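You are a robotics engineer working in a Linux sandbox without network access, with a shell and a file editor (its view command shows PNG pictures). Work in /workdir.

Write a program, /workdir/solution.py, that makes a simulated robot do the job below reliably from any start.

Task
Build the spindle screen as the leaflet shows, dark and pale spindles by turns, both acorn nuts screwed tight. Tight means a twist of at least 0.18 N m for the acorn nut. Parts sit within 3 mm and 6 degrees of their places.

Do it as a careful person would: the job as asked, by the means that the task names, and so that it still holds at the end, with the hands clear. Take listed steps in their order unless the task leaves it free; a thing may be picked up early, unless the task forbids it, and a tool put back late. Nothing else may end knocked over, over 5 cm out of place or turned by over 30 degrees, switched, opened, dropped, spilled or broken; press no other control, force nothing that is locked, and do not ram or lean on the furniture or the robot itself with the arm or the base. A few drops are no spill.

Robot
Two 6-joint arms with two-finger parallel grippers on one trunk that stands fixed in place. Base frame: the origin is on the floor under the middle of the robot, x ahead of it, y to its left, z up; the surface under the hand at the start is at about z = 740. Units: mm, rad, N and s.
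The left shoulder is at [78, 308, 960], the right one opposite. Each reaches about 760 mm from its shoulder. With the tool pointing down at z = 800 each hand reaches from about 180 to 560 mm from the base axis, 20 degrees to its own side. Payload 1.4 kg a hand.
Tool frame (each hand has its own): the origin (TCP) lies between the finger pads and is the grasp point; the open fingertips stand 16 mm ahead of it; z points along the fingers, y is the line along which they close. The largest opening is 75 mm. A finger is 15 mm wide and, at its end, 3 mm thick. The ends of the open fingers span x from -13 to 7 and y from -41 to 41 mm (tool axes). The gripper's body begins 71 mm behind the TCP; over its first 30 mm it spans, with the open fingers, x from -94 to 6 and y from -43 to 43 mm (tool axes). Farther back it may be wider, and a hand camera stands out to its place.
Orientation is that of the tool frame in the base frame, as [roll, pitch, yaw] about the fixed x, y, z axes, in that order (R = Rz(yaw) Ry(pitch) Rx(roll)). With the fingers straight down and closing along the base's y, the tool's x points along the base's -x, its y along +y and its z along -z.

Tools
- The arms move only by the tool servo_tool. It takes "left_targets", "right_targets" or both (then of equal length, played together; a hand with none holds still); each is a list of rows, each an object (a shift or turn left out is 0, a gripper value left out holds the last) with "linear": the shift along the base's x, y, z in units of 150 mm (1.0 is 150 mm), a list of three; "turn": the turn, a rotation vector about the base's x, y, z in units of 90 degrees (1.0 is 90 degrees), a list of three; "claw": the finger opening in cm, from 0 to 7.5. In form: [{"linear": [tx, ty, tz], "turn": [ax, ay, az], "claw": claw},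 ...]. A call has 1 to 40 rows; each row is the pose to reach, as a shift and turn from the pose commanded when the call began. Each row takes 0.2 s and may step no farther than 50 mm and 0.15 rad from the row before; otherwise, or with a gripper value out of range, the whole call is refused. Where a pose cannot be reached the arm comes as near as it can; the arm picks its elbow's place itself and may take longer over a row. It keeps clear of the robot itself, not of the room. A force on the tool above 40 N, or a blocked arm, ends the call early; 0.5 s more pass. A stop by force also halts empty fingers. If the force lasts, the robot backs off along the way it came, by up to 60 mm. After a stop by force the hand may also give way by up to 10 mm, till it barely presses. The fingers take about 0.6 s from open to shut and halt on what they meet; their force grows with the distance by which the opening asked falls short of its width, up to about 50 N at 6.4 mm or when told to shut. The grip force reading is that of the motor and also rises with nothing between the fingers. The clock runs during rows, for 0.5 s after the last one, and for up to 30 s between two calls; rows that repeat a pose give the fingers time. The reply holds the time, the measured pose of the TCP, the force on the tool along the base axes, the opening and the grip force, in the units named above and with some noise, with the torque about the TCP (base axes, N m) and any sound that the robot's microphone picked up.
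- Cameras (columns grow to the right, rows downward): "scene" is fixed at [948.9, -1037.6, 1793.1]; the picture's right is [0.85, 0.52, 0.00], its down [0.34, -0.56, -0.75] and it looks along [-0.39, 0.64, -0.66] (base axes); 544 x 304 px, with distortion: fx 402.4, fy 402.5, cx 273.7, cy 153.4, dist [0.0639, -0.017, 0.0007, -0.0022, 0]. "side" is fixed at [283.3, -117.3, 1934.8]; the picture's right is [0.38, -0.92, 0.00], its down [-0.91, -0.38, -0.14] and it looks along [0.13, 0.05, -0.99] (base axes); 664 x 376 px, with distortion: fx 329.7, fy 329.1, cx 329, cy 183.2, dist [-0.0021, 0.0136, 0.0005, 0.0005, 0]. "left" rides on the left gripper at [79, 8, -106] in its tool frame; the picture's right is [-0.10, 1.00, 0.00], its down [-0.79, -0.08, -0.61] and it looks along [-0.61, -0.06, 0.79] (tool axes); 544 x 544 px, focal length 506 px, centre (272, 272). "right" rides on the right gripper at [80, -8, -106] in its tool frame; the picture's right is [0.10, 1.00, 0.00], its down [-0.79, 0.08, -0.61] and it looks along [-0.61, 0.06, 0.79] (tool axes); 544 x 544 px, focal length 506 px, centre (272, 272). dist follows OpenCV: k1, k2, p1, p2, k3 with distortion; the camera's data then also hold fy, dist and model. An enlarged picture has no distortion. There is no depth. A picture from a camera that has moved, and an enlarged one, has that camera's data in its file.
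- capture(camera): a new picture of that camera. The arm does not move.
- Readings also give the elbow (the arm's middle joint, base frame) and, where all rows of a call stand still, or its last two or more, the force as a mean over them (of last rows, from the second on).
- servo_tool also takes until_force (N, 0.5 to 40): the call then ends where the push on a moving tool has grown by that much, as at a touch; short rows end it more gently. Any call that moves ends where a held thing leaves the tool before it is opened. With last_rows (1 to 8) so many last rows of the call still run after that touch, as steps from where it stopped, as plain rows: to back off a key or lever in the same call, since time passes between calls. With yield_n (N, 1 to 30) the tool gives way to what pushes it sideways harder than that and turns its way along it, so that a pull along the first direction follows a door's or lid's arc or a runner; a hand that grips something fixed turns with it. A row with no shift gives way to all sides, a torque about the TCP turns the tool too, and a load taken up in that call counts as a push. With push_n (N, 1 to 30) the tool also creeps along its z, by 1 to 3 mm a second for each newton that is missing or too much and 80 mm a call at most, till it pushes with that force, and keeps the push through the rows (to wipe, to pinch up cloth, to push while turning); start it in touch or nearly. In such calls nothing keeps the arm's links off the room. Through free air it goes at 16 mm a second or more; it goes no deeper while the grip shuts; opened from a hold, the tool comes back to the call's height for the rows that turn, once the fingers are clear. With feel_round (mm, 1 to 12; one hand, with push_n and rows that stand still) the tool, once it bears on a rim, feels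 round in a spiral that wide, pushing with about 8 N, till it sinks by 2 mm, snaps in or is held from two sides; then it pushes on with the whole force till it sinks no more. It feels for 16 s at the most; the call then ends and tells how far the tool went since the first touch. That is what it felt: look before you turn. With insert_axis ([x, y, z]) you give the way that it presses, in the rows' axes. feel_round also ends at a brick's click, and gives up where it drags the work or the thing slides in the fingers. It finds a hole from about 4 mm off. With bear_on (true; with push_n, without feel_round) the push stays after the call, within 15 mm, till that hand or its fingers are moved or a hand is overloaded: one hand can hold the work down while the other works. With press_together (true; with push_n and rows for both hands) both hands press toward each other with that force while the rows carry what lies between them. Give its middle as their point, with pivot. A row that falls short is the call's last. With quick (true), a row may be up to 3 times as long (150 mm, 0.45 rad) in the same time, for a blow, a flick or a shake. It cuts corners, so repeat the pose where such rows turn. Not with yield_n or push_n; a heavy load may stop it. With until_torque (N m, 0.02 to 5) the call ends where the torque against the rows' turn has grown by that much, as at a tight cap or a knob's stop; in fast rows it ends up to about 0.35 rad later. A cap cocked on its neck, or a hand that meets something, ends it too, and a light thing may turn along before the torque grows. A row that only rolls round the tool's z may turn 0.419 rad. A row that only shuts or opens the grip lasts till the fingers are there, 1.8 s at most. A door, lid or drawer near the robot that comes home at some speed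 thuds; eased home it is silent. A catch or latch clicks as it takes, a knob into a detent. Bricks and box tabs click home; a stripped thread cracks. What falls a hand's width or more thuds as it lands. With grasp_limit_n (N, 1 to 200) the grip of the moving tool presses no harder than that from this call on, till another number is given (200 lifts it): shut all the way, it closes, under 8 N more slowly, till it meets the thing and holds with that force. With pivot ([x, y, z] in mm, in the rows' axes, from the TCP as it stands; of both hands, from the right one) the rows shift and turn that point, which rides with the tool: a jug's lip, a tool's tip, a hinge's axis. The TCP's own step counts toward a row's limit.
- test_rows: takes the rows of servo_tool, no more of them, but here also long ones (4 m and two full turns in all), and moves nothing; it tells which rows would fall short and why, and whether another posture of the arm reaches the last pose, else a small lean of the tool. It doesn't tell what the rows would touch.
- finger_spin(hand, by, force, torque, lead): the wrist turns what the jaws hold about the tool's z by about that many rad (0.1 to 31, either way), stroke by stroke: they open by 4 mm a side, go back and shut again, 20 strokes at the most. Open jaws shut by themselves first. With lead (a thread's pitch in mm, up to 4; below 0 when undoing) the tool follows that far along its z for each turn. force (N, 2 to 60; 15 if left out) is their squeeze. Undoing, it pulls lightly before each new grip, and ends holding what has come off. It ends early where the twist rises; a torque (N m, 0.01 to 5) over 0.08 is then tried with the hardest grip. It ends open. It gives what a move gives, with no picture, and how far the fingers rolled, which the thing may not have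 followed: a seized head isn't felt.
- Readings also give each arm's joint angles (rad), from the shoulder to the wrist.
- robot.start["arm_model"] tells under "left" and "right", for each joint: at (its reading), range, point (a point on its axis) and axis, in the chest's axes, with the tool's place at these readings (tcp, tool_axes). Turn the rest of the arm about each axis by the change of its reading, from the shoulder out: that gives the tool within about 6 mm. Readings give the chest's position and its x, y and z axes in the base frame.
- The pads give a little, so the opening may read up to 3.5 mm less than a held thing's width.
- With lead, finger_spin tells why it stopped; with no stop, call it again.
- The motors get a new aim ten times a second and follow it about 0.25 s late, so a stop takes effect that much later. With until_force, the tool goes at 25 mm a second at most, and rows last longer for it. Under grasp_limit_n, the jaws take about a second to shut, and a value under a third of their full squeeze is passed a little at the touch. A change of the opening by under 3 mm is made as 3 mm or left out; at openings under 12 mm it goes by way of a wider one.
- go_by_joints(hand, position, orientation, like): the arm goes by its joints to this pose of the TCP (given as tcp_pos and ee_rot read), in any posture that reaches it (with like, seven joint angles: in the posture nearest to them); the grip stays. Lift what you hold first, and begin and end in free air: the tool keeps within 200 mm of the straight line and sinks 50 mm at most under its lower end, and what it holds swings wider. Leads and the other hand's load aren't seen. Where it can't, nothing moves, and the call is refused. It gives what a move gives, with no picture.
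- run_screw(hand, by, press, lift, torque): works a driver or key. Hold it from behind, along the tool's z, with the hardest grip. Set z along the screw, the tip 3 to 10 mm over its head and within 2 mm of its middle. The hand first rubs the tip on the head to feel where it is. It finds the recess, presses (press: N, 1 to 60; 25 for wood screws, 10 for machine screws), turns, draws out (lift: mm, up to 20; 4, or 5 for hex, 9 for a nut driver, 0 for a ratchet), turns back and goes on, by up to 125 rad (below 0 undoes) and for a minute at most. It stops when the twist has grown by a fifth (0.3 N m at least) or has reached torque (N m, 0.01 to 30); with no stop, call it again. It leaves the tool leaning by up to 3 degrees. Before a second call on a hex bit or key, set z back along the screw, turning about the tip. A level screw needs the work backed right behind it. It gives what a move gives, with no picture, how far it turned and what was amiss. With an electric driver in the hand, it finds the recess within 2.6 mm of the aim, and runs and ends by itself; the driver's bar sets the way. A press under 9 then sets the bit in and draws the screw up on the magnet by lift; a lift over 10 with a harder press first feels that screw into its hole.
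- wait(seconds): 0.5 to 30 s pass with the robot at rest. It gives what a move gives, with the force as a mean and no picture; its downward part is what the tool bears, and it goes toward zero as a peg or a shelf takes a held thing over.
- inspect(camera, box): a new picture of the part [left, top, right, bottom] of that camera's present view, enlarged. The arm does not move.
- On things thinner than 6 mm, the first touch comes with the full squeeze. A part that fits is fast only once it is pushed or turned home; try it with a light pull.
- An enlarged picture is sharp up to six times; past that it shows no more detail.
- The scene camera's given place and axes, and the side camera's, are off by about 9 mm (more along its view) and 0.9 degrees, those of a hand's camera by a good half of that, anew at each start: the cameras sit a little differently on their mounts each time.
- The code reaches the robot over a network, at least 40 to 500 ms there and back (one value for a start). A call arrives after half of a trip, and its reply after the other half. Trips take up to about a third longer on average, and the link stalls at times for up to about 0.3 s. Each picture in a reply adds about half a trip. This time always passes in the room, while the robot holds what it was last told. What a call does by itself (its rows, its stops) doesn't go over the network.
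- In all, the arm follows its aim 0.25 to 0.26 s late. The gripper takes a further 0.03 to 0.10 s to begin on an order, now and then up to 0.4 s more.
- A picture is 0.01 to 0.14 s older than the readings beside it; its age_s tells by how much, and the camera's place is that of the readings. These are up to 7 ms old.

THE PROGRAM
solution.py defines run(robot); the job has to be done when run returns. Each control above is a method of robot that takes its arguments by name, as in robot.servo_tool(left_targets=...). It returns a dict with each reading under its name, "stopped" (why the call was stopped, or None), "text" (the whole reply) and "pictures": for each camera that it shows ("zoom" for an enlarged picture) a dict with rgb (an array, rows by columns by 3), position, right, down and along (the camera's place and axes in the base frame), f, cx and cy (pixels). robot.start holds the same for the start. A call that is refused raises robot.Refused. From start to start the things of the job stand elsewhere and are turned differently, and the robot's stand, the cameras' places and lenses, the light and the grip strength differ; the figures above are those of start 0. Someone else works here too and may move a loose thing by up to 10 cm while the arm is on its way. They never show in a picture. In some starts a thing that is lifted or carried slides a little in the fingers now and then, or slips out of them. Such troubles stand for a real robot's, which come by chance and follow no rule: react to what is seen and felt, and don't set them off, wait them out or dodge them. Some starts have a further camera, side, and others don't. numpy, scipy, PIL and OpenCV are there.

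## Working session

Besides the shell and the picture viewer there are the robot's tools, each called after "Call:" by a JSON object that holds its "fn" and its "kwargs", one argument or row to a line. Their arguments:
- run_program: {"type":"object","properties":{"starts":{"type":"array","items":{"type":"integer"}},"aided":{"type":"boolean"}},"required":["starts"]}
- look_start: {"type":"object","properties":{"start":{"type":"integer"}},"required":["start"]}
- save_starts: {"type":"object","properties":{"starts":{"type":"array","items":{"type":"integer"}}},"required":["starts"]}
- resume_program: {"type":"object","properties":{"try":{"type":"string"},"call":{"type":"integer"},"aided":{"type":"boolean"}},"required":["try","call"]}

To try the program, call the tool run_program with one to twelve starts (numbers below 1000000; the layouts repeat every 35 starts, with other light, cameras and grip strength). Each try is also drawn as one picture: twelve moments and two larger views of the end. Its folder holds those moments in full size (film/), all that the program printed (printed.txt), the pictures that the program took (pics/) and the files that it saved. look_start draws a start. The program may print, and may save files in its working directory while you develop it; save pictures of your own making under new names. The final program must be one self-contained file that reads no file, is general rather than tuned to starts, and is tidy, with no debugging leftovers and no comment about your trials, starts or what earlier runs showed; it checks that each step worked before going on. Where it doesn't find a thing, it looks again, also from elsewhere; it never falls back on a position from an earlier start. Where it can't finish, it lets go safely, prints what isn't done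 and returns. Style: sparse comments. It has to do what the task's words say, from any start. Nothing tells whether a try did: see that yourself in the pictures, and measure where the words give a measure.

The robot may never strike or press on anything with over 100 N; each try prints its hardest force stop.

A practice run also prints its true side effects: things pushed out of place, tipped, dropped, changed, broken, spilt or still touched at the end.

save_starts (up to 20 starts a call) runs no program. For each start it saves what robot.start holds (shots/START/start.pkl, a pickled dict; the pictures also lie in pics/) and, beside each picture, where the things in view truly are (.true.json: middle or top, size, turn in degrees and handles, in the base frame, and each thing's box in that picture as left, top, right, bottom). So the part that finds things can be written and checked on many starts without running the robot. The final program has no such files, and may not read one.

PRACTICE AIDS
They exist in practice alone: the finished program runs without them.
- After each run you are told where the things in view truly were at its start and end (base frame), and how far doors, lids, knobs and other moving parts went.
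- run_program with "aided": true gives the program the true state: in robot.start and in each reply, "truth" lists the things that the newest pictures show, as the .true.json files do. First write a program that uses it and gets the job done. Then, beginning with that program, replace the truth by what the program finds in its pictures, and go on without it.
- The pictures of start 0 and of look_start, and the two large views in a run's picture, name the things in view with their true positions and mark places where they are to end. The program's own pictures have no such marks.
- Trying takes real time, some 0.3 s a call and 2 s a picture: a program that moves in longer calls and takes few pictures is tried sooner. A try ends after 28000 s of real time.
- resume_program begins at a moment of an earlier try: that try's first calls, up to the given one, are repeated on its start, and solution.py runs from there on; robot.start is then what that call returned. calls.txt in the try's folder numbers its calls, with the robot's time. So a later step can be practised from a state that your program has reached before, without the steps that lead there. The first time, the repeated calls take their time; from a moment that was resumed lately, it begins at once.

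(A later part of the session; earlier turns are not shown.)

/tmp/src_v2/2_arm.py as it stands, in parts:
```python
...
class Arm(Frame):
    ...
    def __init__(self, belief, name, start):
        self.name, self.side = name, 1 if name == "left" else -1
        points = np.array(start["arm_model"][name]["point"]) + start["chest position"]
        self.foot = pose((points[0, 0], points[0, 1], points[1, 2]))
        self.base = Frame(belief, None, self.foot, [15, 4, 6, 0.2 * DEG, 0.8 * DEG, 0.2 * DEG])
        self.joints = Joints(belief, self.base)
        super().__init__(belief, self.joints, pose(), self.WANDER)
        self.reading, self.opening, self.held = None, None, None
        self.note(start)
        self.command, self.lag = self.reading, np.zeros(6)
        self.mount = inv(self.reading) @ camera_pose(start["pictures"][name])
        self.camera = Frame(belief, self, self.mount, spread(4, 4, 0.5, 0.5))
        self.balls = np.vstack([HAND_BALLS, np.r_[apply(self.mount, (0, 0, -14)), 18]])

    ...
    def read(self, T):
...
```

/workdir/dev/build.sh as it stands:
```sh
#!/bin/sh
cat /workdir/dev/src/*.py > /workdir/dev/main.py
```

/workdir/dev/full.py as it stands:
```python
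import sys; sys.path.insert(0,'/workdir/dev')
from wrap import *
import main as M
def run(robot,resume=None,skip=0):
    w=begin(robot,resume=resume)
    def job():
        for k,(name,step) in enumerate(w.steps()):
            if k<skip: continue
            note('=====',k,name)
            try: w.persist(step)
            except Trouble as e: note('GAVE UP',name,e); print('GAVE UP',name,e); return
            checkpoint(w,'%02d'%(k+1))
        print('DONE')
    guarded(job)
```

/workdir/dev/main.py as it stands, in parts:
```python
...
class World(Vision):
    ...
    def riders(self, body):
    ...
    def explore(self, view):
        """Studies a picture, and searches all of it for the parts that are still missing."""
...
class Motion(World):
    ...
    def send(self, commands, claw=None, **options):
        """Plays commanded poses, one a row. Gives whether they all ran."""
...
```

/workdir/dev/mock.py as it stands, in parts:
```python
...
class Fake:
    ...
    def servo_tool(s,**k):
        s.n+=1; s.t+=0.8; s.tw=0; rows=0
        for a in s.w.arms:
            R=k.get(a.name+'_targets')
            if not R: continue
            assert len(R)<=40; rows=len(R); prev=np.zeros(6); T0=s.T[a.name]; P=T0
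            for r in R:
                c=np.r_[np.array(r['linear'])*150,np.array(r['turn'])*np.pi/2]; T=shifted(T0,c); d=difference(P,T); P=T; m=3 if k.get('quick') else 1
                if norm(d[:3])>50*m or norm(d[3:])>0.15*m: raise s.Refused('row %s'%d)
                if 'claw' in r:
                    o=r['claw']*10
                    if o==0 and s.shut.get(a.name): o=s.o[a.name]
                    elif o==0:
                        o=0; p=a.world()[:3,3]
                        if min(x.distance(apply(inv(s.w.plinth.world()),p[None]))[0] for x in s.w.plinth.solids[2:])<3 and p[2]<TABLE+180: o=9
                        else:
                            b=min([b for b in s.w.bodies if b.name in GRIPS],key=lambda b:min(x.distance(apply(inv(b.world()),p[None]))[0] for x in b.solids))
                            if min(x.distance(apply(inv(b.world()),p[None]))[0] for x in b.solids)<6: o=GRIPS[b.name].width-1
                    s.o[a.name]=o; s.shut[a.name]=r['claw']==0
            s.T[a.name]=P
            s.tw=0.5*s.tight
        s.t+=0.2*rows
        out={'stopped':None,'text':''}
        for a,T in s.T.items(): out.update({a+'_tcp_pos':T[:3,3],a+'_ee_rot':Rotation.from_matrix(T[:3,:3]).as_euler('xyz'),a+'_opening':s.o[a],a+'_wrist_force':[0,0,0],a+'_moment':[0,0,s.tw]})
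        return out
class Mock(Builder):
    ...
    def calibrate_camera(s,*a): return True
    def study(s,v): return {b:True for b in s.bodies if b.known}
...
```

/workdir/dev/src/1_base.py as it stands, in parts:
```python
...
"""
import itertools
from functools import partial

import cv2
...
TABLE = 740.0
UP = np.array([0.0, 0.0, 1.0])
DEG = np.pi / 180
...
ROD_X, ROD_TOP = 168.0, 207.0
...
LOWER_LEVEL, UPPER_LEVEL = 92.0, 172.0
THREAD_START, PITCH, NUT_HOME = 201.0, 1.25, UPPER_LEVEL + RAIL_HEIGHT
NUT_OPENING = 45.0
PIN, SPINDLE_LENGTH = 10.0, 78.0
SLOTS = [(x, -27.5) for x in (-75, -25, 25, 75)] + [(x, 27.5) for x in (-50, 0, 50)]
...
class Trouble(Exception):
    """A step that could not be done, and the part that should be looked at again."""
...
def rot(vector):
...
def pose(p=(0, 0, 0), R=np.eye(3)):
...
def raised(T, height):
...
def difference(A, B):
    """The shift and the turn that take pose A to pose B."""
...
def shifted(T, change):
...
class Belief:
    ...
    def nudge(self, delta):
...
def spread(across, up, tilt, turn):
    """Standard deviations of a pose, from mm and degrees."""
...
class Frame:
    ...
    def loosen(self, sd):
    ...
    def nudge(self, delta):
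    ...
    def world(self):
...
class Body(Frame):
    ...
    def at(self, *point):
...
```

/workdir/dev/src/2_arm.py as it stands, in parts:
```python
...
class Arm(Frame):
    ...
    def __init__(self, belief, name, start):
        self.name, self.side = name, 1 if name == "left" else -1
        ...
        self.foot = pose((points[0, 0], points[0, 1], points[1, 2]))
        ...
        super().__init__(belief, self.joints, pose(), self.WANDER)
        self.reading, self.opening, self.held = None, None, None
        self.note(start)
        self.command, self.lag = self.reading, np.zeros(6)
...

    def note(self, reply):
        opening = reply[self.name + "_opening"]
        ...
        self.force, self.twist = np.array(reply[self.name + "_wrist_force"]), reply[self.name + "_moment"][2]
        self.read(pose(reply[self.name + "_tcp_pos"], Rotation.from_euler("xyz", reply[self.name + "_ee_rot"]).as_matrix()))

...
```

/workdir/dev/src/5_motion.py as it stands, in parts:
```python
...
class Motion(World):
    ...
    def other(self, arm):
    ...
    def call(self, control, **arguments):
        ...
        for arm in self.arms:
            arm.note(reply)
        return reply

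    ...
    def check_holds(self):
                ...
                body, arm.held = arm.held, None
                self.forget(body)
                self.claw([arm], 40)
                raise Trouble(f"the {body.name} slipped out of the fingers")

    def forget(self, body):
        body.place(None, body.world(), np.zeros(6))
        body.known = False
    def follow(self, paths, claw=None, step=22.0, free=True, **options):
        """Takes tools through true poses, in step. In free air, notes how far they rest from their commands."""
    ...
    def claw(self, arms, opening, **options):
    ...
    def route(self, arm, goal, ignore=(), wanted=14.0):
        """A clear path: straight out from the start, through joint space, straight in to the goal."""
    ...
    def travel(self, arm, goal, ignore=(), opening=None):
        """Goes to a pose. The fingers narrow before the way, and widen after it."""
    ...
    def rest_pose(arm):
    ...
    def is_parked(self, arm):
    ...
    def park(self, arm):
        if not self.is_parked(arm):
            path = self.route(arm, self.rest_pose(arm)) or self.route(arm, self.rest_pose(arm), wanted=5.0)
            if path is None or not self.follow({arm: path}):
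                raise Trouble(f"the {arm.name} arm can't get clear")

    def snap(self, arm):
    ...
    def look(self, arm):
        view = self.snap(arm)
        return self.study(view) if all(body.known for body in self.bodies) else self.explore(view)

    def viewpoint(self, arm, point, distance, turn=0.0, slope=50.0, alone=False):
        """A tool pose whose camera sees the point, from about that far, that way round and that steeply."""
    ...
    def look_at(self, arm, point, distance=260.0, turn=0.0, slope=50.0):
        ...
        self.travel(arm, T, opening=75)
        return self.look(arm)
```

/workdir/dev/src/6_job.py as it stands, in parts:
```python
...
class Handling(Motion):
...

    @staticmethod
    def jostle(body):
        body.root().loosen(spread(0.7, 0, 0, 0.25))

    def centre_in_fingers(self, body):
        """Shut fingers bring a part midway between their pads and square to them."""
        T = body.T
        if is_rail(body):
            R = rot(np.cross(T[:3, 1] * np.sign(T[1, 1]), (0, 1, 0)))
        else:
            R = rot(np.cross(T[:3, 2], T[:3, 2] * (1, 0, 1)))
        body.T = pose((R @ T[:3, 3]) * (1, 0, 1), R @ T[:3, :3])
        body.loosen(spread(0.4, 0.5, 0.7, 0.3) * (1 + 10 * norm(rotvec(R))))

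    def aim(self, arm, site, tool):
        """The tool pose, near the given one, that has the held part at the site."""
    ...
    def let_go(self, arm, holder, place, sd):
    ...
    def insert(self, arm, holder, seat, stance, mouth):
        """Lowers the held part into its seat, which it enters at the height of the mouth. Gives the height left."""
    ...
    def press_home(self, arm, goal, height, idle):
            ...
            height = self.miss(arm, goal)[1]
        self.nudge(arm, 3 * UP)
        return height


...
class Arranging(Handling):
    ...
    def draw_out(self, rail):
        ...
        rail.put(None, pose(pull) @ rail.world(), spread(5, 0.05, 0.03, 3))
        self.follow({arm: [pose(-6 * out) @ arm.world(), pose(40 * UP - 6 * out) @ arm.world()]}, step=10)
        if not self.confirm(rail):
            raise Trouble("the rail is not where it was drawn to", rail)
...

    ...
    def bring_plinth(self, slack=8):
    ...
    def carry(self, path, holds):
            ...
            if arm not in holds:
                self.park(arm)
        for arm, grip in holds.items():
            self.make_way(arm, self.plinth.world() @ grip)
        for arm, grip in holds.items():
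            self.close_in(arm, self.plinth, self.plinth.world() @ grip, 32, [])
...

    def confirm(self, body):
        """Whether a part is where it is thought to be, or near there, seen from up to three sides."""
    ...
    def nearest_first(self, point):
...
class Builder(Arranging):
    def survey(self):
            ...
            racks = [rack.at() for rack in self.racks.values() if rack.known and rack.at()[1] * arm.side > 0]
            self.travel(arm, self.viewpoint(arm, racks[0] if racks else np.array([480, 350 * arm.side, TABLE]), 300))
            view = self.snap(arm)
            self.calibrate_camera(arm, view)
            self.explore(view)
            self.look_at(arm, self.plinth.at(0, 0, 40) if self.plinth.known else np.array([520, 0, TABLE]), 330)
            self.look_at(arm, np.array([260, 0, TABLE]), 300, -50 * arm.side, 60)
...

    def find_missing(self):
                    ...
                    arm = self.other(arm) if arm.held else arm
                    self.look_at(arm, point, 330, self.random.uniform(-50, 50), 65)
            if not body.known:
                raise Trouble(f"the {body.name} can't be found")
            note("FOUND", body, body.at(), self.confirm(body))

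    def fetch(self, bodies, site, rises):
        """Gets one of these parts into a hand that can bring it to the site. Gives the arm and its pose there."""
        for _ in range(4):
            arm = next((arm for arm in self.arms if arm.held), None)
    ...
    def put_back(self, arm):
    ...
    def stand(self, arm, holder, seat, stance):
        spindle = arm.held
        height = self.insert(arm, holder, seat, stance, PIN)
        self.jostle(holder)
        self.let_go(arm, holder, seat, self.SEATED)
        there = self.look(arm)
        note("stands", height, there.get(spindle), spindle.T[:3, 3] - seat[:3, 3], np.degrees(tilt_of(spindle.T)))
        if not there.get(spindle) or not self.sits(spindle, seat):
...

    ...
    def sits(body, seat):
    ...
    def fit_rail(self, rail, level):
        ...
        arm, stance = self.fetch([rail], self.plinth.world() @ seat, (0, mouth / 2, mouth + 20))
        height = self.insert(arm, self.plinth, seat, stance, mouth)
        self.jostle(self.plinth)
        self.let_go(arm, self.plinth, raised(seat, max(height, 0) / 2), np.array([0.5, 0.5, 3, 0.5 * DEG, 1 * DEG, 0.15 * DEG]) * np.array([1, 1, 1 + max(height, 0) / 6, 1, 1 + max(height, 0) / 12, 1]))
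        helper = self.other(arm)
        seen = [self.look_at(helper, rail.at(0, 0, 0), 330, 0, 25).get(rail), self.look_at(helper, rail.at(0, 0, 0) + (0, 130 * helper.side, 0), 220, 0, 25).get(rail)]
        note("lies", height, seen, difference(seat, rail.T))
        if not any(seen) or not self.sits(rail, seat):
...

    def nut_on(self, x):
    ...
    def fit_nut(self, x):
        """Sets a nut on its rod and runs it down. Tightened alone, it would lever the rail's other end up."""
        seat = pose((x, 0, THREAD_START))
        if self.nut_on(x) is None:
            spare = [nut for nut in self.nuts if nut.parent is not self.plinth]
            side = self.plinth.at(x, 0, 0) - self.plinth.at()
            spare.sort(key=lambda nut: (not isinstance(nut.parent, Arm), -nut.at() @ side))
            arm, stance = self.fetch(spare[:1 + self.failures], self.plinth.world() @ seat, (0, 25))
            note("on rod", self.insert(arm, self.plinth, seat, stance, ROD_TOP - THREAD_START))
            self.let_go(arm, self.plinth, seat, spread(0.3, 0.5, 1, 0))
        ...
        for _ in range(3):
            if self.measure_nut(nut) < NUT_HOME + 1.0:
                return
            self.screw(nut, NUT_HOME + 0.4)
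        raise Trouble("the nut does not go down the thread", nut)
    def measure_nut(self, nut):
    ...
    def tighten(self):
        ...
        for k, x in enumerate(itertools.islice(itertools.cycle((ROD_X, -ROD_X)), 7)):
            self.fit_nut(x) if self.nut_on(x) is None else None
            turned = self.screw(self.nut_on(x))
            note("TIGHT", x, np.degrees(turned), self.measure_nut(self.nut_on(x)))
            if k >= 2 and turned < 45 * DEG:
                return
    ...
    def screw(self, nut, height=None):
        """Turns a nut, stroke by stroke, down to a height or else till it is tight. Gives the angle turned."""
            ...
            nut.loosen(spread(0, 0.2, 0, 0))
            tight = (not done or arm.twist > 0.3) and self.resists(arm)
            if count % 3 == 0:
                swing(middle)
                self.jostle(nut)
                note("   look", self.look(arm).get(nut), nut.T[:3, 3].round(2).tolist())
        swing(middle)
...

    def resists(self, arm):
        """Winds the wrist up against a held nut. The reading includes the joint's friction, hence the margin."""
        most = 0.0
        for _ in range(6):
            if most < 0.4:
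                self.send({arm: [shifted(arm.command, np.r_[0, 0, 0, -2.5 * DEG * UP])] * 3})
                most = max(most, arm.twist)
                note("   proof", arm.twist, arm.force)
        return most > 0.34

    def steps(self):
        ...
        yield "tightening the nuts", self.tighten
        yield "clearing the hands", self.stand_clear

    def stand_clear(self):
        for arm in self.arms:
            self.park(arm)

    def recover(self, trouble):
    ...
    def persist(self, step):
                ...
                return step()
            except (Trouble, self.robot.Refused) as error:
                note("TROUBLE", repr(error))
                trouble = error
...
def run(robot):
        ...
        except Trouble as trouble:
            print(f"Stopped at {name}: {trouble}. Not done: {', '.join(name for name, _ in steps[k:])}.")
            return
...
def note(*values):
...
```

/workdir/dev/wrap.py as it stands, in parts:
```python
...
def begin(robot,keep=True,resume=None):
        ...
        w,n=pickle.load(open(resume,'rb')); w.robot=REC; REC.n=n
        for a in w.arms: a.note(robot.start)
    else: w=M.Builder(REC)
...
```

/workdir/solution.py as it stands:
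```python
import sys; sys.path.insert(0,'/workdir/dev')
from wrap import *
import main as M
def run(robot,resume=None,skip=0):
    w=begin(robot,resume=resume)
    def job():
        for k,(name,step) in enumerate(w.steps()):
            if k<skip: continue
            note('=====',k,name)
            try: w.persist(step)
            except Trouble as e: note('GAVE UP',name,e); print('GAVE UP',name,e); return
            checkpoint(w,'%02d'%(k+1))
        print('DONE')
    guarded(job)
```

```bash
cd /workdir; cp -r dev/src /tmp/src_v3; cat > /tmp/p1.py <<'E'
import re
def sub(f,a,b,n=1):
    p='/workdir/dev/src/'+f; s=open(p).read(); assert s.count(a)==n,(f,a,s.count(a)); open(p,'w').write(s.replace(a,b))
sub('1_base.py','import itertools\nfrom functools','import itertools\nfrom contextlib import suppress\nfrom functools')
sub('2_arm.py','''        self.reading, self.opening, self.held = None, None, None
        self.note(start)''','''        self.reading, self.opening, self.held, self.calibrated = None, None, None, False
        self.update(start)''')
sub('2_arm.py','    def note(self, reply):','    def update(self, reply):')
sub('2_arm.py','''        self.read(pose(reply[self.name + "_tcp_pos"], Rotation.from_euler("xyz", reply[self.name + "_ee_rot"]).as_matrix()))''',
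'''        self.squeeze = reply[self.name + "_gripper_force"]
        R = Rotation.from_euler("xyz", reply[self.name + "_ee_rot"]).as_matrix()
        self.read(pose(reply[self.name + "_tcp_pos"], R))''')
sub('5_motion.py','            arm.note(reply)','            arm.update(reply)')
sub('5_motion.py','''        if not self.is_parked(arm):
            path = self.route(arm, self.rest_pose(arm)) or''','''        if not self.is_parked(arm):
            if not arm.held and arm.squeeze > 10 and arm.opening > 4:
                self.claw([arm], min(arm.opening + 18, 75))
            path = self.route(arm, self.rest_pose(arm)) or''')
sub('5_motion.py','''        view = self.snap(arm)
        return self.study(view)''','''        view = self.snap(arm)
        if not arm.calibrated and arm.opening > 70:
            arm.calibrated = self.calibrate_camera(arm, view)
        return self.study(view)''')
J='6_job.py'
sub(J,'''            self.travel(arm, self.viewpoint(arm, racks[0] if racks else np.array([480, 350 * arm.side, TABLE]), 300))
            view = self.snap(arm)
            self.calibrate_camera(arm, view)
            self.explore(view)
''','''            self.look_at(arm, racks[0] if racks else np.array([480, 350 * arm.side, TABLE]), 300)
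''')
sub(J,'''            self.park(arm)
        self.find_missing()

    def find_missing''','''            for nut in self.nuts:
                if nut.known and self.nearest_first(nut.at())[0] is arm and not self.confirm(nut):
                    self.forget(nut)
            self.park(arm)
        self.find_missing()

    def find_missing''')
sub(J,'''                    self.look_at(arm, point, 330, self.random.uniform(-50, 50), 65)
            if not body.known:
                raise Trouble(f"the {body.name} can't be found")
            note("FOUND", body, body.at(), self.confirm(body))
''','''                    self.look_at(arm, point, 330, self.random.uniform(-50, 50), 65)
                if body.known and self.confirm(body):
                    break
                self.forget(body)
            else:
                raise Trouble(f"the {body.name} can't be found")
            note("FOUND", body, body.at())
''')
sub(J,'''        height = self.insert(arm, holder, seat, stance, PIN)
''','''        self.insert(arm, holder, seat, stance, PIN)
''')
sub(J,'note("stands", height, there','note("stands", there')
sub(J,'''        self.nudge(arm, 3 * UP)
        return height''','''        self.nudge(arm, 3 * UP)
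        note("   left", height)
        return height''')
sub(J,'''            note("on rod", self.insert(arm, self.plinth, seat, stance, ROD_TOP - THREAD_START))''','''            self.insert(arm, self.plinth, seat, stance, ROD_TOP - THREAD_START)''')
sub(J,'''            if self.measure_nut(nut) < NUT_HOME + 1.0:
                return
            self.screw(nut, NUT_HOME + 0.4)''','''            if self.measure_nut(nut) < NUT_HOME + 2.0:
                return
            self.screw(nut, NUT_HOME + 1.0)''')
sub(J,'''            self.fit_nut(x) if self.nut_on(x) is None else None
            turned = self.screw(self.nut_on(x))
            note("TIGHT", x, np.degrees(turned), self.measure_nut(self.nut_on(x)))
''','''            if self.nut_on(x) is None:
                self.fit_nut(x)
            turned = self.screw(self.nut_on(x))
            note("TIGHT", x, np.degrees(turned))
''')
sub(J,'''                note("   look", self.look(arm).get(nut), nut.T[:3, 3].round(2).tolist())''','''                self.look(arm)
                note("   look", nut.T[:3, 3].round(2).tolist())''')
# hook
sub(J,'''        self.follow({arm: [pose(-6 * out) @ arm.world(), pose(40 * UP - 6 * out) @ arm.world()]}, step=10)
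''','''        upright = pose(arm.world()[:3, 3] + 50 * UP + 25 * out, rot(np.cross(out, UP) * tilts[k // 4]) @ poses[k][:3, :3])
        self.follow({arm: [pose(-6 * out) @ arm.world(), pose(15 * UP - 6 * out) @ arm.world(), upright]}, step=10)
''')
sub(J,'''        yield "clearing the hands", self.stand_clear

    def stand_clear(self):
        for arm in self.arms:
            self.park(arm)
''','''        yield "checking the screen", self.check_screen
        yield "clearing the hands", self.stand_clear

    def check_screen(self):
        for body in self.nuts + [self.inlaid]:
            body.loosen(spread(0.1, 1, 0.3, 0))
        seen = set()
        for arm, (aside, distance) in itertools.product(self.arms, ((0, 330), (150, 220))):
            point = self.plinth.at(0, 0, 130 + aside / 3) + (0, aside * arm.side, 0)
            seen |= {body for body, there in self.look_at(arm, point, distance, -12 * self.failures, 22).items() if there}
        places = {self.pierced: LOWER_LEVEL, self.inlaid: UPPER_LEVEL, self.nuts[0]: NUT_HOME, self.nuts[1]: NUT_HOME}
        note("CHECK", [nut.T[2, 3].round(2) for nut in self.nuts], difference(pose(UPPER_LEVEL * UP), self.inlaid.T), difference(pose(LOWER_LEVEL * UP), self.pierced.T))
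        for body in self.spindles + list(places):
            if body not in seen or body in places and not self.sits(body, pose(places[body] * UP)):
                raise Trouble(f"the {body.name} is not seen in its place")

    def stand_clear(self):
        for arm in self.arms:
            self.park(arm)

    def give_up(self):
        """Puts down what the hands hold, in its place if that can be done, and takes them away."""
        for arm in self.arms:
            with suppress(Trouble, self.robot.Refused):
                if arm.held:
                    self.put_back(arm)
        for arm in self.arms:
            with suppress(Trouble, self.robot.Refused):
                if arm.held:
                    self.nudge(arm, (TABLE - arm.held.at()[2]) * UP, until_force=6)
                    self.let_go(arm, None, arm.held.world(), self.STANDING)
                self.park(arm)
''')
sub(J,'''                self.forget(body)
        self.find_missing()

    def persist''','''                self.forget(body)
        self.find_missing()
        if self.riders(self.plinth) and not any(arm.held for arm in self.arms):
            self.bring_plinth(slack=30)

    def persist''')
sub(J,'''            print(f"Stopped at {name}''','''            builder.give_up()
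            print(f"Stopped at {name}''')
sub(J,'''        self.let_go(arm, self.plinth, raised(seat, max(height, 0) / 2), np.array([0.5, 0.5, 3, 0.5 * DEG, 1 * DEG, 0.15 * DEG]) * np.array([1, 1, 1 + max(height, 0) / 6, 1, 1 + max(height, 0) / 12, 1]))
        helper = self.other(arm)
        seen = [self.look_at(helper, rail.at(0, 0, 0), 330, 0, 25).get(rail), self.look_at(helper, rail.at(0, 0, 0) + (0, 130 * helper.side, 0), 220, 0, 25).get(rail)]
''','''        sd = np.array([0.5, 0.5, 3 + height / 2, 0.5 * DEG, (1 + height / 12) * DEG, 0.15 * DEG])
        self.let_go(arm, self.plinth, raised(seat, height / 2), sd)
        helper = self.other(arm)
        seen = [self.look_at(helper, rail.at() + (0, aside * helper.side, 0), distance, 0, 25).get(rail)
                for aside, distance in ((0, 330), (130, 220))]
''')
sub(J,'''        height = self.insert(arm, self.plinth, seat, stance, mouth)
''','''        height = max(self.insert(arm, self.plinth, seat, stance, mouth), 0)
''')
E
python /tmp/p1.py; sed -i 's/a.note(robot.start)/a.update(robot.start); a.__dict__.setdefault("calibrated",True)/' dev/wrap.py
sed -i "s/a+'_wrist_force':\[0,0,0\]/a+'_wrist_force':[0,0,0],a+'_gripper_force':40*bool(s.shut.get(a))/" dev/mock.py
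sed -i "s/except Trouble as e: note('GAVE UP',name,e); print('GAVE UP',name,e); return/except Trouble as e: note('GAVE UP',name,e); print('GAVE UP',name,e); w.give_up(); return/" dev/full.py
sh dev/build.sh; (python dev/mock.py 11 26 19 & python dev/mock.py 15 16 17; wait)
```

```text
start 11 ok calls 622 pics 163 t 1459 cpu 21
     bringing the plint: MOVE [509. -23.] -92.0 [430. -15.] -90.0 2
     bringing the plint: STOW nut [320. 100.] 0.0 39.0
     the inlaid rail: plan inlaid rail -99 None
     the inlaid rail: DRAW left 18 -5.1
     the first nut: SCREW 10.0 34
     the second nut: SCREW 10.0 34
     tightening the nut: SCREW 10.0 34
     tightening the nut: SCREW 10.0 34
     tightening the nut: SCREW 10.0 34
start 15 ok calls 715 pics 183 t 1653 cpu 29
     bringing the plint: MOVE [605.  77.] 178.0 [437. -79.] -151.1 1
     bringing the plint: STOW nut [ 272. -280.] 0.0 39.0
     bringing the plint: STOW pierced rail [352. 320.] -90.0 36.0
     bringing the plint: STOW inlaid rail [264. 200.] -90.0 37.8
     bringing the plint: MOVE [437. -79.] -151.1 [370. -75.] -90.0 2
     bringing the plint: STOW nut [ 272. -320.] 0.0 37.8
     bringing the plint: STOW pierced rail [352. 360.] 90.0 39.0
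     the first nut: SCREW 10.0 34
     the second nut: SCREW 10.0 34
     tightening the nut: SCREW 10.0 34
     tightening the nut: SCREW 10.0 34
     tightening the nut: SCREW 10.0 34
start 26 ok calls 607 pics 158 t 1436 cpu 21
     the inlaid rail: plan inlaid rail -99 None
     the inlaid rail: STOW nut [ 328. -160.] 0.0 36.0
     the inlaid rail: DRAW left 16 2.7
     the first nut: SCREW 10.0 34
     the second nut: SCREW 10.0 34
     tightening the nut: SCREW 10.0 34
     tightening the nut: SCREW 10.0 34
     tightening the nut: SCREW 10.0 34
start 16 ok calls 695 pics 178 t 1653 cpu 27
     bringing the plint: MOVE [543.   7.] -172.0 [ 360. -105.] -100.0 2
     bringing the plint: STOW nut [ 472. -180.] 0.0 37.2
     bringing the plint: STOW inlaid rail [256. -40.] -102.0 21.0
     the pierced rail: plan pierced rail -99 None
     the pierced rail: STOW nut [312. 360.] 0.0 36.6
     the pierced rail: STOW inlaid rail [488.  60.] -96.0 30.0
     the pierced rail: DRAW left 10 7.2
     the first nut: SCREW 10.0 34
     the second nut: SCREW 10.0 34
     tightening the nut: SCREW 10.0 34
     tightening the nut: SCREW 10.0 34
     tightening the nut: SCREW 10.0 34
start 19 ok calls 629 pics 163 t 1479 cpu 19
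     bringing the plint: MOVE [471.   9.] 99.0 [430. -15.] 90.0 2
     the inlaid rail: plan inlaid rail -99 None
     the inlaid rail: STOW nut [ 272. -240.] 0.0 45.6
     the inlaid rail: DRAW left 14 6.8
     the first nut: SCREW 10.0 34
     the second nut: SCREW 10.0 34
     tightening the nut: SCREW 10.0 34
     tightening the nut: SCREW 10.0 34
     tightening the nut: SCREW 10.0 34
start 17 ok calls 612 pics 158 t 1473 cpu 22
     bringing the plint: MOVE [447. 110.] 96.0 [390.  75.] 90.0 2
     the inlaid rail: plan inlaid rail -99 None
     the inlaid rail: DRAW right 9 7.6
     the first nut: SCREW 10.0 34
     the second nut: SCREW 10.0 34
     tightening the nut: SCREW 10.0 34
     tightening the nut: SCREW 10.0 34
     tightening the nut: SCREW 10.0 34
```

```bash
cd /workdir; sed "s#def run(robot,resume=None,skip=0)#def run(robot,resume='/workdir/runs/020_start0/ck_18.pkl',skip=18)#" dev/full.py > solution.py; grep "CHECKPOINT 18" runs/020_start0/log.txt
```

```text
[683 1205s] CHECKPOINT 18 683
```

Call:
{"fn": "resume_program", "kwargs": {
  "try": "020_start0",
  "call": 683
}}

```text
start 0: the program ran to its end; ended at 1773 s after 250 calls; force stops 0; side effects: none; picture: runs/021_start0/film.png
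truly, at the start (base frame, mm): screen plinth middle [563.0, -117.0, 843.0], turned -86.0 degrees; bobbin spindle middle [422.0, -375.0, 789.0], turned -90.0 degrees; ball spindle middle [545.0, 281.0, 789.0], turned -98.0 degrees; bobbin spindle middle [422.0, -425.0, 789.0], turned -90.0 degrees; ball spindle middle [551.0, 330.0, 789.0], turned -98.0 degrees; ball spindle middle [538.0, 231.0, 789.0], turned -98.0 degrees; bobbin spindle middle [423.0, -475.0, 789.0], turned -90.0 degrees; ball spindle middle [531.0, 182.0, 789.0], turned -98.0 degrees; bobbin spindle middle [423.0, -525.0, 789.0], turned -90.0 degrees; ball spindle middle [602.0, 298.0, 789.0], turned -98.0 degrees; ball spindle middle [596.0, 248.0, 789.0], turned -98.0 degrees; bobbin spindle middle [478.0, -449.0, 789.0], turned -90.0 degrees; ball spindle middle [589.0, 199.0, 789.0], turned -98.0 degrees; bobbin spindle middle [478.0, -499.0, 789.0], turned -90.0 degrees; pierced rail middle [446.0, -91.0, 751.0], turned -83.0 degrees; inlaid rail middle [342.0, -97.0, 751.0], turned -92.0 degrees
truly, at the end (base frame, mm): screen plinth middle [404.0, -55.0, 843.0], turned -92.0 degrees; bobbin spindle middle [403.0, -55.0, 803.0], turned -1.0 degrees; ball spindle middle [401.0, -139.0, 883.0], turned -92.0 degrees; bobbin spindle middle [406.0, 29.0, 803.0], turned -3.0 degrees; ball spindle middle [405.0, -13.0, 803.0], turned -151.0 degrees; ball spindle middle [400.0, -181.0, 803.0], turned -151.0 degrees; bobbin spindle middle [400.0, -181.0, 883.0], turned -16.0 degrees; ball spindle middle [408.0, 71.0, 803.0], turned -125.0 degrees; bobbin spindle middle [407.0, 71.0, 883.0], turned 13.0 degrees; ball spindle middle [406.0, 29.0, 883.0], turned -107.0 degrees; ball spindle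 middle [404.0, -55.0, 883.0], turned -167.0 degrees; bobbin spindle middle [402.0, -97.0, 883.0], turned -47.0 degrees; ball spindle middle [403.0, -97.0, 803.0], turned -136.0 degrees; bobbin spindle middle [405.0, -13.0, 883.0], turned -16.0 degrees; pierced rail middle [404.0, -55.0, 843.0], turned -92.0 degrees; inlaid rail middle [403.0, -55.0, 923.0], turned -92.0 degrees
DONE
```

```bash
cd /workdir; grep -v "  pic\|   down\|   home" runs/021_start0/log.txt | cut -c1-170
```

```text
[683 0s] ===== 18 the first nut
[683 0s] plan nut 11.43 ('right', [-0.0, 0.0, -1.0, 0.0, -0.0, 21.0])
[686 1212s] seen True 0.43 [-0.3 -0.3 -0. ] [0. 0. 0.]
[688 1214s] seen True 0.34 [-0.3 -0.2 -0. ] [0. 0. 0.]
[690 1217s] settled 0.89 [ 0.1 -0.   0.9] [ 0.3 -0.   0.2]
[691 1219s] opening 25.70 [0.  0.3 0.3]
[695 1223s] lifted [ 0.1  0.5 22.8] [ 0.1 -0.1  0.3] [-0.3  0.4 -3.2] 25.70
[702 1238s] in hand [ 0.  -0.1 -0. ] [0.  0.2 0.1] doubt 0.29
[705 1240s] in hand [0.  0.1 0. ] [-0.  -0.   0.1] doubt 0.30
[707 1243s]    push 0.41 6.07 [5.6 1.2 1.4]
[708 1244s]    push 0.82 4.23 [3.9 0.7 0.7]
[709 1245s]    push 0.56 0.15 [ 4.7 -0.3 -1.2]
[712 1249s]    left -1.72
[714 1252s] nut [] [-168.0, 0.0, 201.0] [-0.3 -0.4 -0.1] [-0.5  0.1  0. ]
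[714 1252s] SCREW 10.00 34
[719 1266s] seen True 0.65 [0.1 0.1 0.5] [0. 0. 0.]
[721 1268s] seen True 0.49 [0.3 0.  0.4] [0. 0. 0.]
[724 1272s] settled 0.61 [-0.6 -0.  -0.1] [-0.   0.4 -0.3]
[729 1284s]    stroke True 0.00 26.00 0.09 [-4.8 -1.5  0.5] 163.24
[732 1295s]    stroke True 0.45 25.30 0.11 [ 3.8 -0.1  3.6] 162.97
[735 1306s]    stroke True 0.91 25.50 0.08 [-5.1 -2.3 -0.1] 163.26
[737 1308s]    look [-168.09, -0.11, 199.51]
[741 1320s]    stroke True 1.36 26.00 0.05 [5.2 0.4 3.8] 163.08
[744 1331s]    stroke True 1.81 25.30 0.07 [-0.1 -1.2 -0.4] 162.85
[747 1341s]    stroke True 2.27 25.50 0.07 [-4.7 -0.9  0. ] 162.91
[749 1344s]    look [-168.09, -0.12, 197.8]
[752 1354s]    stroke True 2.72 25.70 0.04 [ 1.4 -0.8 -0.7] 163.07
[755 1365s]    stroke True 3.17 25.30 0.05 [ 2.7 -0.5  2.4] 163.20
[758 1376s]    stroke True 3.63 25.70 0.05 [ 4.9 -0.3  0.8] 162.86
[760 1379s]    look [-168.12, -0.11, 196.11]
[764 1390s]    stroke True 4.08 25.50 0.07 [-1.9 -1.9  0.7] 162.97
[766 1400s]    stroke True 4.53 25.10 0.08 [ 1.6 -1.6  1.8] 154.31
[773 1412s] nut [True, True] [-168.1, -0.05, 194.89] [-0.3 -0.5 -0.1] [-0.6 -0.   0. ]
[773 1412s] CHECKPOINT 19 773
[773 1412s] ===== 19 the second nut
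[773 1412s] plan nut 11.23 ('left', [0.15, -0.09, -0.98, -0.0, 0.0, 21.0])
[777 1420s] seen True 0.33 [-0.1  0.1 -0. ] [0. 0. 0.]
[779 1422s] seen True 0.30 [-0.1  0.2 -0. ] [0. 0. 0.]
[780 1424s] settled 0.74 [-0.5  0.4 -0.4] [ 0.2  0.2 -0.4]
[781 1426s] opening 26.00 [ 0.2 -0.6  2.4]
[785 1431s] lifted [ 0.8  0.3 24.6] [-0.2 -0.4 -0. ] [ 0.1  0.3 -3.1] 26.00
[791 1445s] in hand [ 0.1  0.1 -0.3] [ 0.1  0.1 -0. ] doubt 0.28
[795 1449s] in hand [ 0.  -0.  -0.1] [-0.   0.1 -0. ] doubt 0.28
[797 1452s]    push 1.10 6.63 [ 1.  -1.3  1.5]
[798 1453s]    push 0.72 4.05 [ 2.9 -1.6  1.1]
[799 1454s]    push 1.71 0.72 [ 3.6 -1.   1.7]
[801 1456s]    left 0.14
[803 1459s] nut [] [168.0, 0.0, 201.0] [-0.3 -0.4 -0.1] [-0.4  0.   0. ]
[803 1459s] SCREW 10.00 34
[807 1472s] seen True 0.63 [-0.1  0.5  0. ] [0. 0. 0.]
[809 1474s] seen True 0.46 [-0.2  0.5  0. ] [0. 0. 0.]
[810 1476s] settled 1.07 [ 0.9 -0.3  0.4] [ 0.1  0.1 -0.2]
[814 1487s]    stroke True 0.00 26.00 0.05 [ 3.6 -3.   9.4] 162.88
[818 1499s]    stroke True 0.45 25.30 0.10 [-6.2  2.4  0.4] 162.64
[821 1510s]    stroke True 0.90 25.50 0.09 [-6.7  0.9 -0.5] 162.93
[823 1512s]    look [168.38, -0.09, 199.44]
[827 1524s]    stroke True 1.36 25.70 0.06 [-5.6  3.3 -2.4] 163.15
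[830 1535s]    stroke True 1.81 25.30 0.08 [-6.5  2.9 -0.5] 162.93
[833 1546s]    stroke True 2.26 25.70 0.09 [-7.6  3.7 -0.8] 162.86
[835 1548s]    look [168.36, -0.08, 197.67]
[839 1560s]    stroke True 2.72 25.50 0.03 [-5.2  2.  -0.3] 163.04
[842 1571s]    stroke True 3.17 25.10 0.07 [ 1.2 -2.4 -0.2] 162.76
[845 1582s]    stroke True 3.62 26.00 0.04 [ 6.5 -3.9  1. ] 163.16
[847 1585s]    look [168.37, -0.08, 196.0]
[851 1596s]    stroke True 4.08 25.10 0.09 [-1.8 -0.6  0.1] 162.86
[853 1605s]    stroke True 4.53 25.50 0.10 [ 3.7 -3.5 -0.4] 124.03
[860 1617s] nut [True, True] [168.22, -0.04, 195.19] [-0.3 -0.4 -0.1] [-0.5  0.   0. ]
[860 1617s] CHECKPOINT 20 860
[860 1617s] ===== 20 tightening the nuts
[860 1617s] SCREW 10.00 34
[863 1622s] seen True 0.32 [-0.1  0.3 -0. ] [0. 0. 0.]
[865 1624s] seen True 0.28 [-0.2  0.3 -0. ] [0. 0. 0.]
[866 1626s] settled 0.98 [-0.3  0.3 -0.9] [ 0.1 -0.  -0.1]
[870 1637s]    stroke True 0.00 26.00 0.04 [ 5.4 -3.7  0.3] 163.07
[873 1648s]    stroke True 0.45 25.10 0.08 [-0.1 -1.9 -0.4] 162.50
[875 1658s] !! servo_tool stopped in row 21 (left hand): the torque grew by the amount asked; the commanded pose is now the measured one ["left joints allow a turn about 
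[875 1658s]    stroke False 0.90 25.50 -0.09 [ 0.5 -1.7  1.1] 127.76
[876 1660s]    proof 0.13 [-0.5 -1.   0.8]
[877 1661s]    proof 0.27 [ 2.9 -3.2  2.2]
[878 1662s]    proof 0.29 [ 0.2 -1.7  1.2]
[879 1664s]    proof 0.33 [ 3.2 -2.5  3. ]
[880 1665s]    proof 0.35 [-3.   1.8  0.5]
[881 1666s]    proof 0.36 [-6.9  1.8 -0.7]
[883 1669s]    look [168.28, -0.06, 193.97]
[885 1673s] TIGHT 168.00 453.33
[885 1673s] SCREW 10.00 34
[888 1680s] seen True 0.37 [-0.6 -0.1 -0. ] [0. 0. 0.]
[890 1683s] seen True 0.33 [-0.6 -0.3 -0.1] [0. 0. 0.]
[891 1685s] settled 1.09 [0.2 0.8 0.7] [ 0.1 -0.4 -0.1]
[896 1699s]    stroke True 0.00 25.10 0.17 [-0.5 -1.4  0.5] 162.22
[898 1711s] !! servo_tool stopped in row 24 (right hand): the torque grew by the amount asked; the commanded pose is now the measured one ["right joints allow a turn abou
[898 1711s]    stroke False 0.45 25.70 -0.22 [-0.9  1.3  0.1] 153.30
[899 1712s]    proof 0.05 [ 0.3  0.4 -0.2]
[900 1714s]    proof 0.33 [-1.8 -1.4 -0.8]
[901 1715s]    proof 0.35 [-3.4 -1.5  0.3]
[902 1716s]    proof 0.32 [-3.4 -1.3  0.4]
[903 1718s]    proof 0.40 [3.3 0.5 2.3]
[905 1722s] TIGHT -168.00 315.52
[905 1722s] SCREW 10.00 34
[907 1724s] seen True 0.35 [ 0.1 -0.2  0. ] [0. 0. 0.]
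[909 1726s] seen True 0.30 [0.3 0.2 0.1] [0. 0. 0.]
[912 1730s] settled 0.78 [ 0.4 -0.1  0.6] [-0.   0.2  0.2]
[916 1737s] !! servo_tool stopped in row 4 (left hand): the torque grew by the amount asked; the commanded pose is now the measured one ["left joints allow a turn about t
[916 1737s]    stroke False 0.00 25.50 -0.18 [-0.5  0.5 -0.2] 2.24
[917 1738s]    proof 0.17 [ 0.3 -0.4 -0.1]
[918 1740s]    proof 0.53 [-2.6  0.3 -0.1]
[920 1744s] TIGHT 168.00 2.24
[920 1744s] CHECKPOINT 21 920
[920 1744s] ===== 21 checking the screen
[930 1760s] CHECK [np.float64(194.09), np.float64(193.92)] [-0.5 -0.4 -0.2] [-0.6 -0.   0. ] [-0.2 -0.4  0.1] [-0.7 -0.   0.1]
[930 1760s] CHECKPOINT 22 930
[930 1760s] ===== 22 clearing the hands
[933 1773s] CHECKPOINT 23 933
[933 1773s] END real 2379s cpu 25s
```

View /workdir/runs/021_start0/film.png

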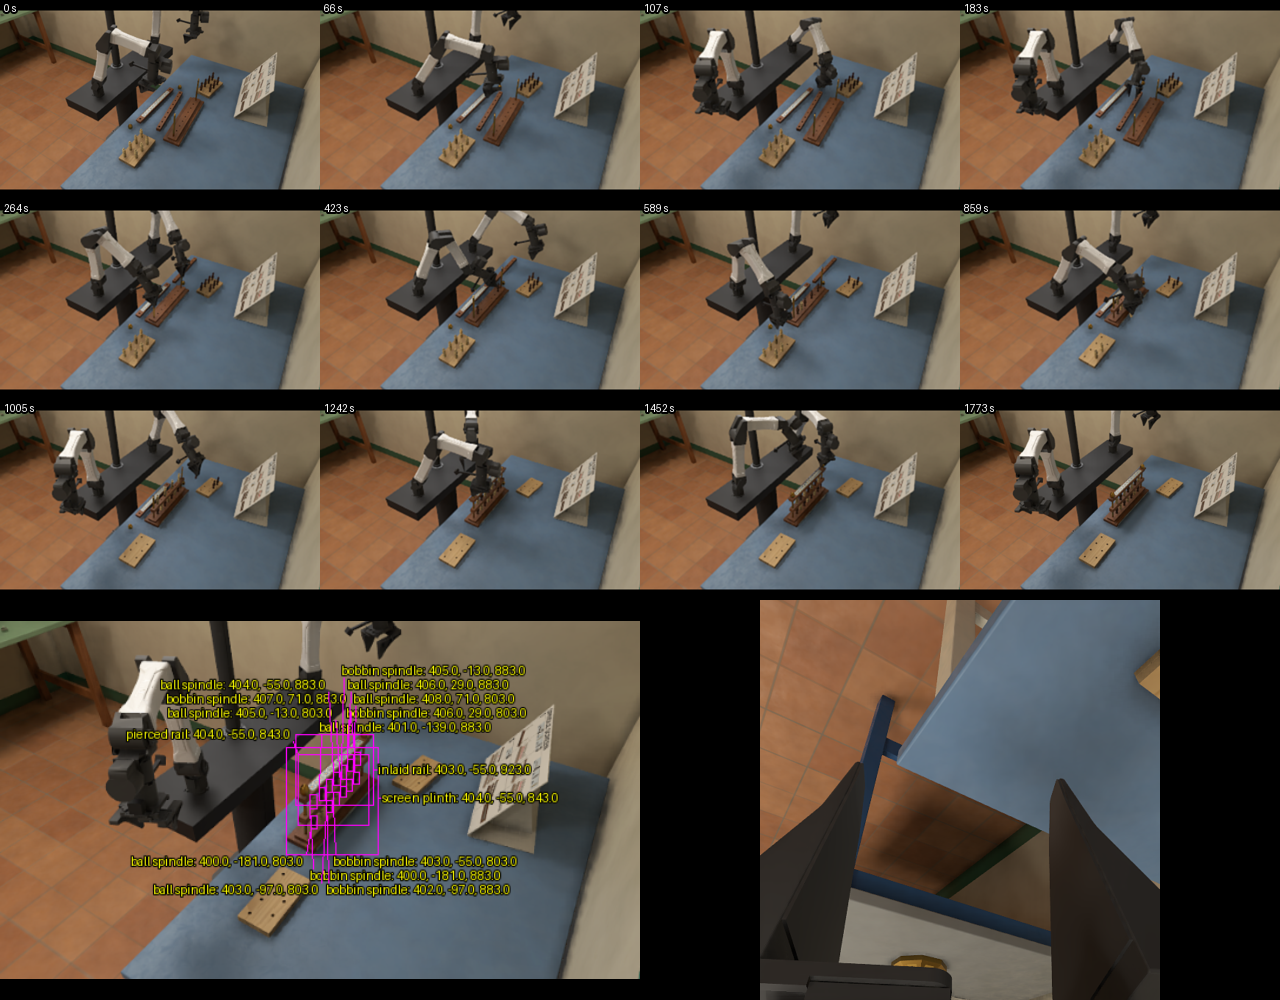

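```bash
cd /workdir; for d in runs/020_* runs/021_*; do echo $d $(stat -c %y $d/ov/001.pkl | cut -c12-19) $(stat -c %y $d/log.txt | cut -c12-19) $(tail -1 $d/log.txt); done; df -h /workdir | tail -1; du -sh runs
cat > /tmp/p2.py <<'E'
exec(open('/tmp/p1.py').read().split("sub('1_base.py'")[0])
J='6_job.py'
sub('2_arm.py','''        self.command, self.lag = self.reading, np.zeros(6)
''','''        self.command, self.lag, self.free_twists = self.reading, np.zeros(6), [0.1]
''')
sub(J,'''            tight = (not done or arm.twist > 0.3) and self.resists(arm)
''','''            if done and nut.T[2, 3] > NUT_HOME + 1.5:
                arm.free_twists.append(arm.twist)
            tight = (not done or self.net_twist(arm) > 0.2) and self.resists(arm)
''')
sub(J,'''    def resists(self, arm):
        """Winds the wrist up against a held nut. The reading includes the joint's friction, hence the margin."""
        most = 0.0
        for _ in range(6):
            if most < 0.4:
                self.send({arm: [shifted(arm.command, np.r_[0, 0, 0, -2.5 * DEG * UP])] * 3})
                most = max(most, arm.twist)
                note("   proof", arm.twist, arm.force)
        return most > 0.34
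''','''    @staticmethod
    def net_twist(arm):
        """The twist on the nut, less the wrist's friction as it showed while the nut ran free."""
        return arm.twist - np.percentile(arm.free_twists, 80)

    def resists(self, arm):
        """Winds the wrist up against a held nut. Gives whether it bore well over the twist that counts as tight."""
        most = 0.0
        for _ in range(7):
            if most < TIGHT + 0.12:
                self.send({arm: [shifted(arm.command, np.r_[0, 0, 0, -2.5 * DEG * UP])] * 3})
                most = max(most, self.net_twist(arm))
                note("   proof", arm.twist, self.net_twist(arm), arm.force)
        return most > TIGHT + 0.07
''')
sub('1_base.py','NUT_OPENING = 45.0\n','NUT_OPENING, TIGHT = 45.0, 0.18\n')
sub(J,'except (Trouble, self.robot.Refused) as error:','except (Trouble, ValueError, self.robot.Refused) as error:')
sub(J,'note("TROUBLE", repr(error))','note("TROUBLE", repr(error), "" if isinstance(error, Trouble) else __import__("traceback").format_exc())')
E
python /tmp/p2.py; sh dev/build.sh; python dev/mock.py 3; cp dev/full.py solution.py
```

```text
runs/020_start0 16:14:59 17:06:45 [958 1786s] END real 3109s cpu 124s
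runs/020_start11 16:15:11 17:42:29 [1538 2642s] END real 5241s cpu 196s
runs/020_start15 16:15:12 17:16:42 [1289 2133s] END real 3693s cpu 170s
runs/020_start16 16:14:59 17:09:27 [1043 1757s] END real 3272s cpu 139s
runs/020_start26 16:14:58 16:43:58 [806 1472s] END real 1744s cpu 113s
runs/020_start33 16:14:59 17:26:37 [1119 2173s] END real 4302s cpu 174s
runs/021_start0 18:27:05 18:47:26 [933 1773s] END real 2379s cpu 25s
/dev/vda        252G   18G   64G  22% /
16G	runs
start 3 ok calls 618 pics 160 t 1480 cpu 25
     bringing the plint: MOVE [488.  99.] -95.0 [410.  60.] -90.0 2
     bringing the plint: STOW pierced rail [320. -20.] -90.0 18.0
     the first nut: SCREW 10.0 34
     the second nut: SCREW 10.0 34
     tightening the nut: SCREW 10.0 34
     tightening the nut: SCREW 10.0 34
     tightening the nut: SCREW 10.0 34
```

```bash
cd /workdir; rm -rf runs/01[2-9]_*/ov; du -sh runs; free -m; (while true; do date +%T; free -m | sed -n 2p; uptime; sleep 300; done > /tmp/mon.txt 2>&1 &)
```

```text
13G	runs
               total        used        free      shared  buff/cache   available
Mem:            3984         361        3547          13         313        3623
Swap:              0           0           0
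```

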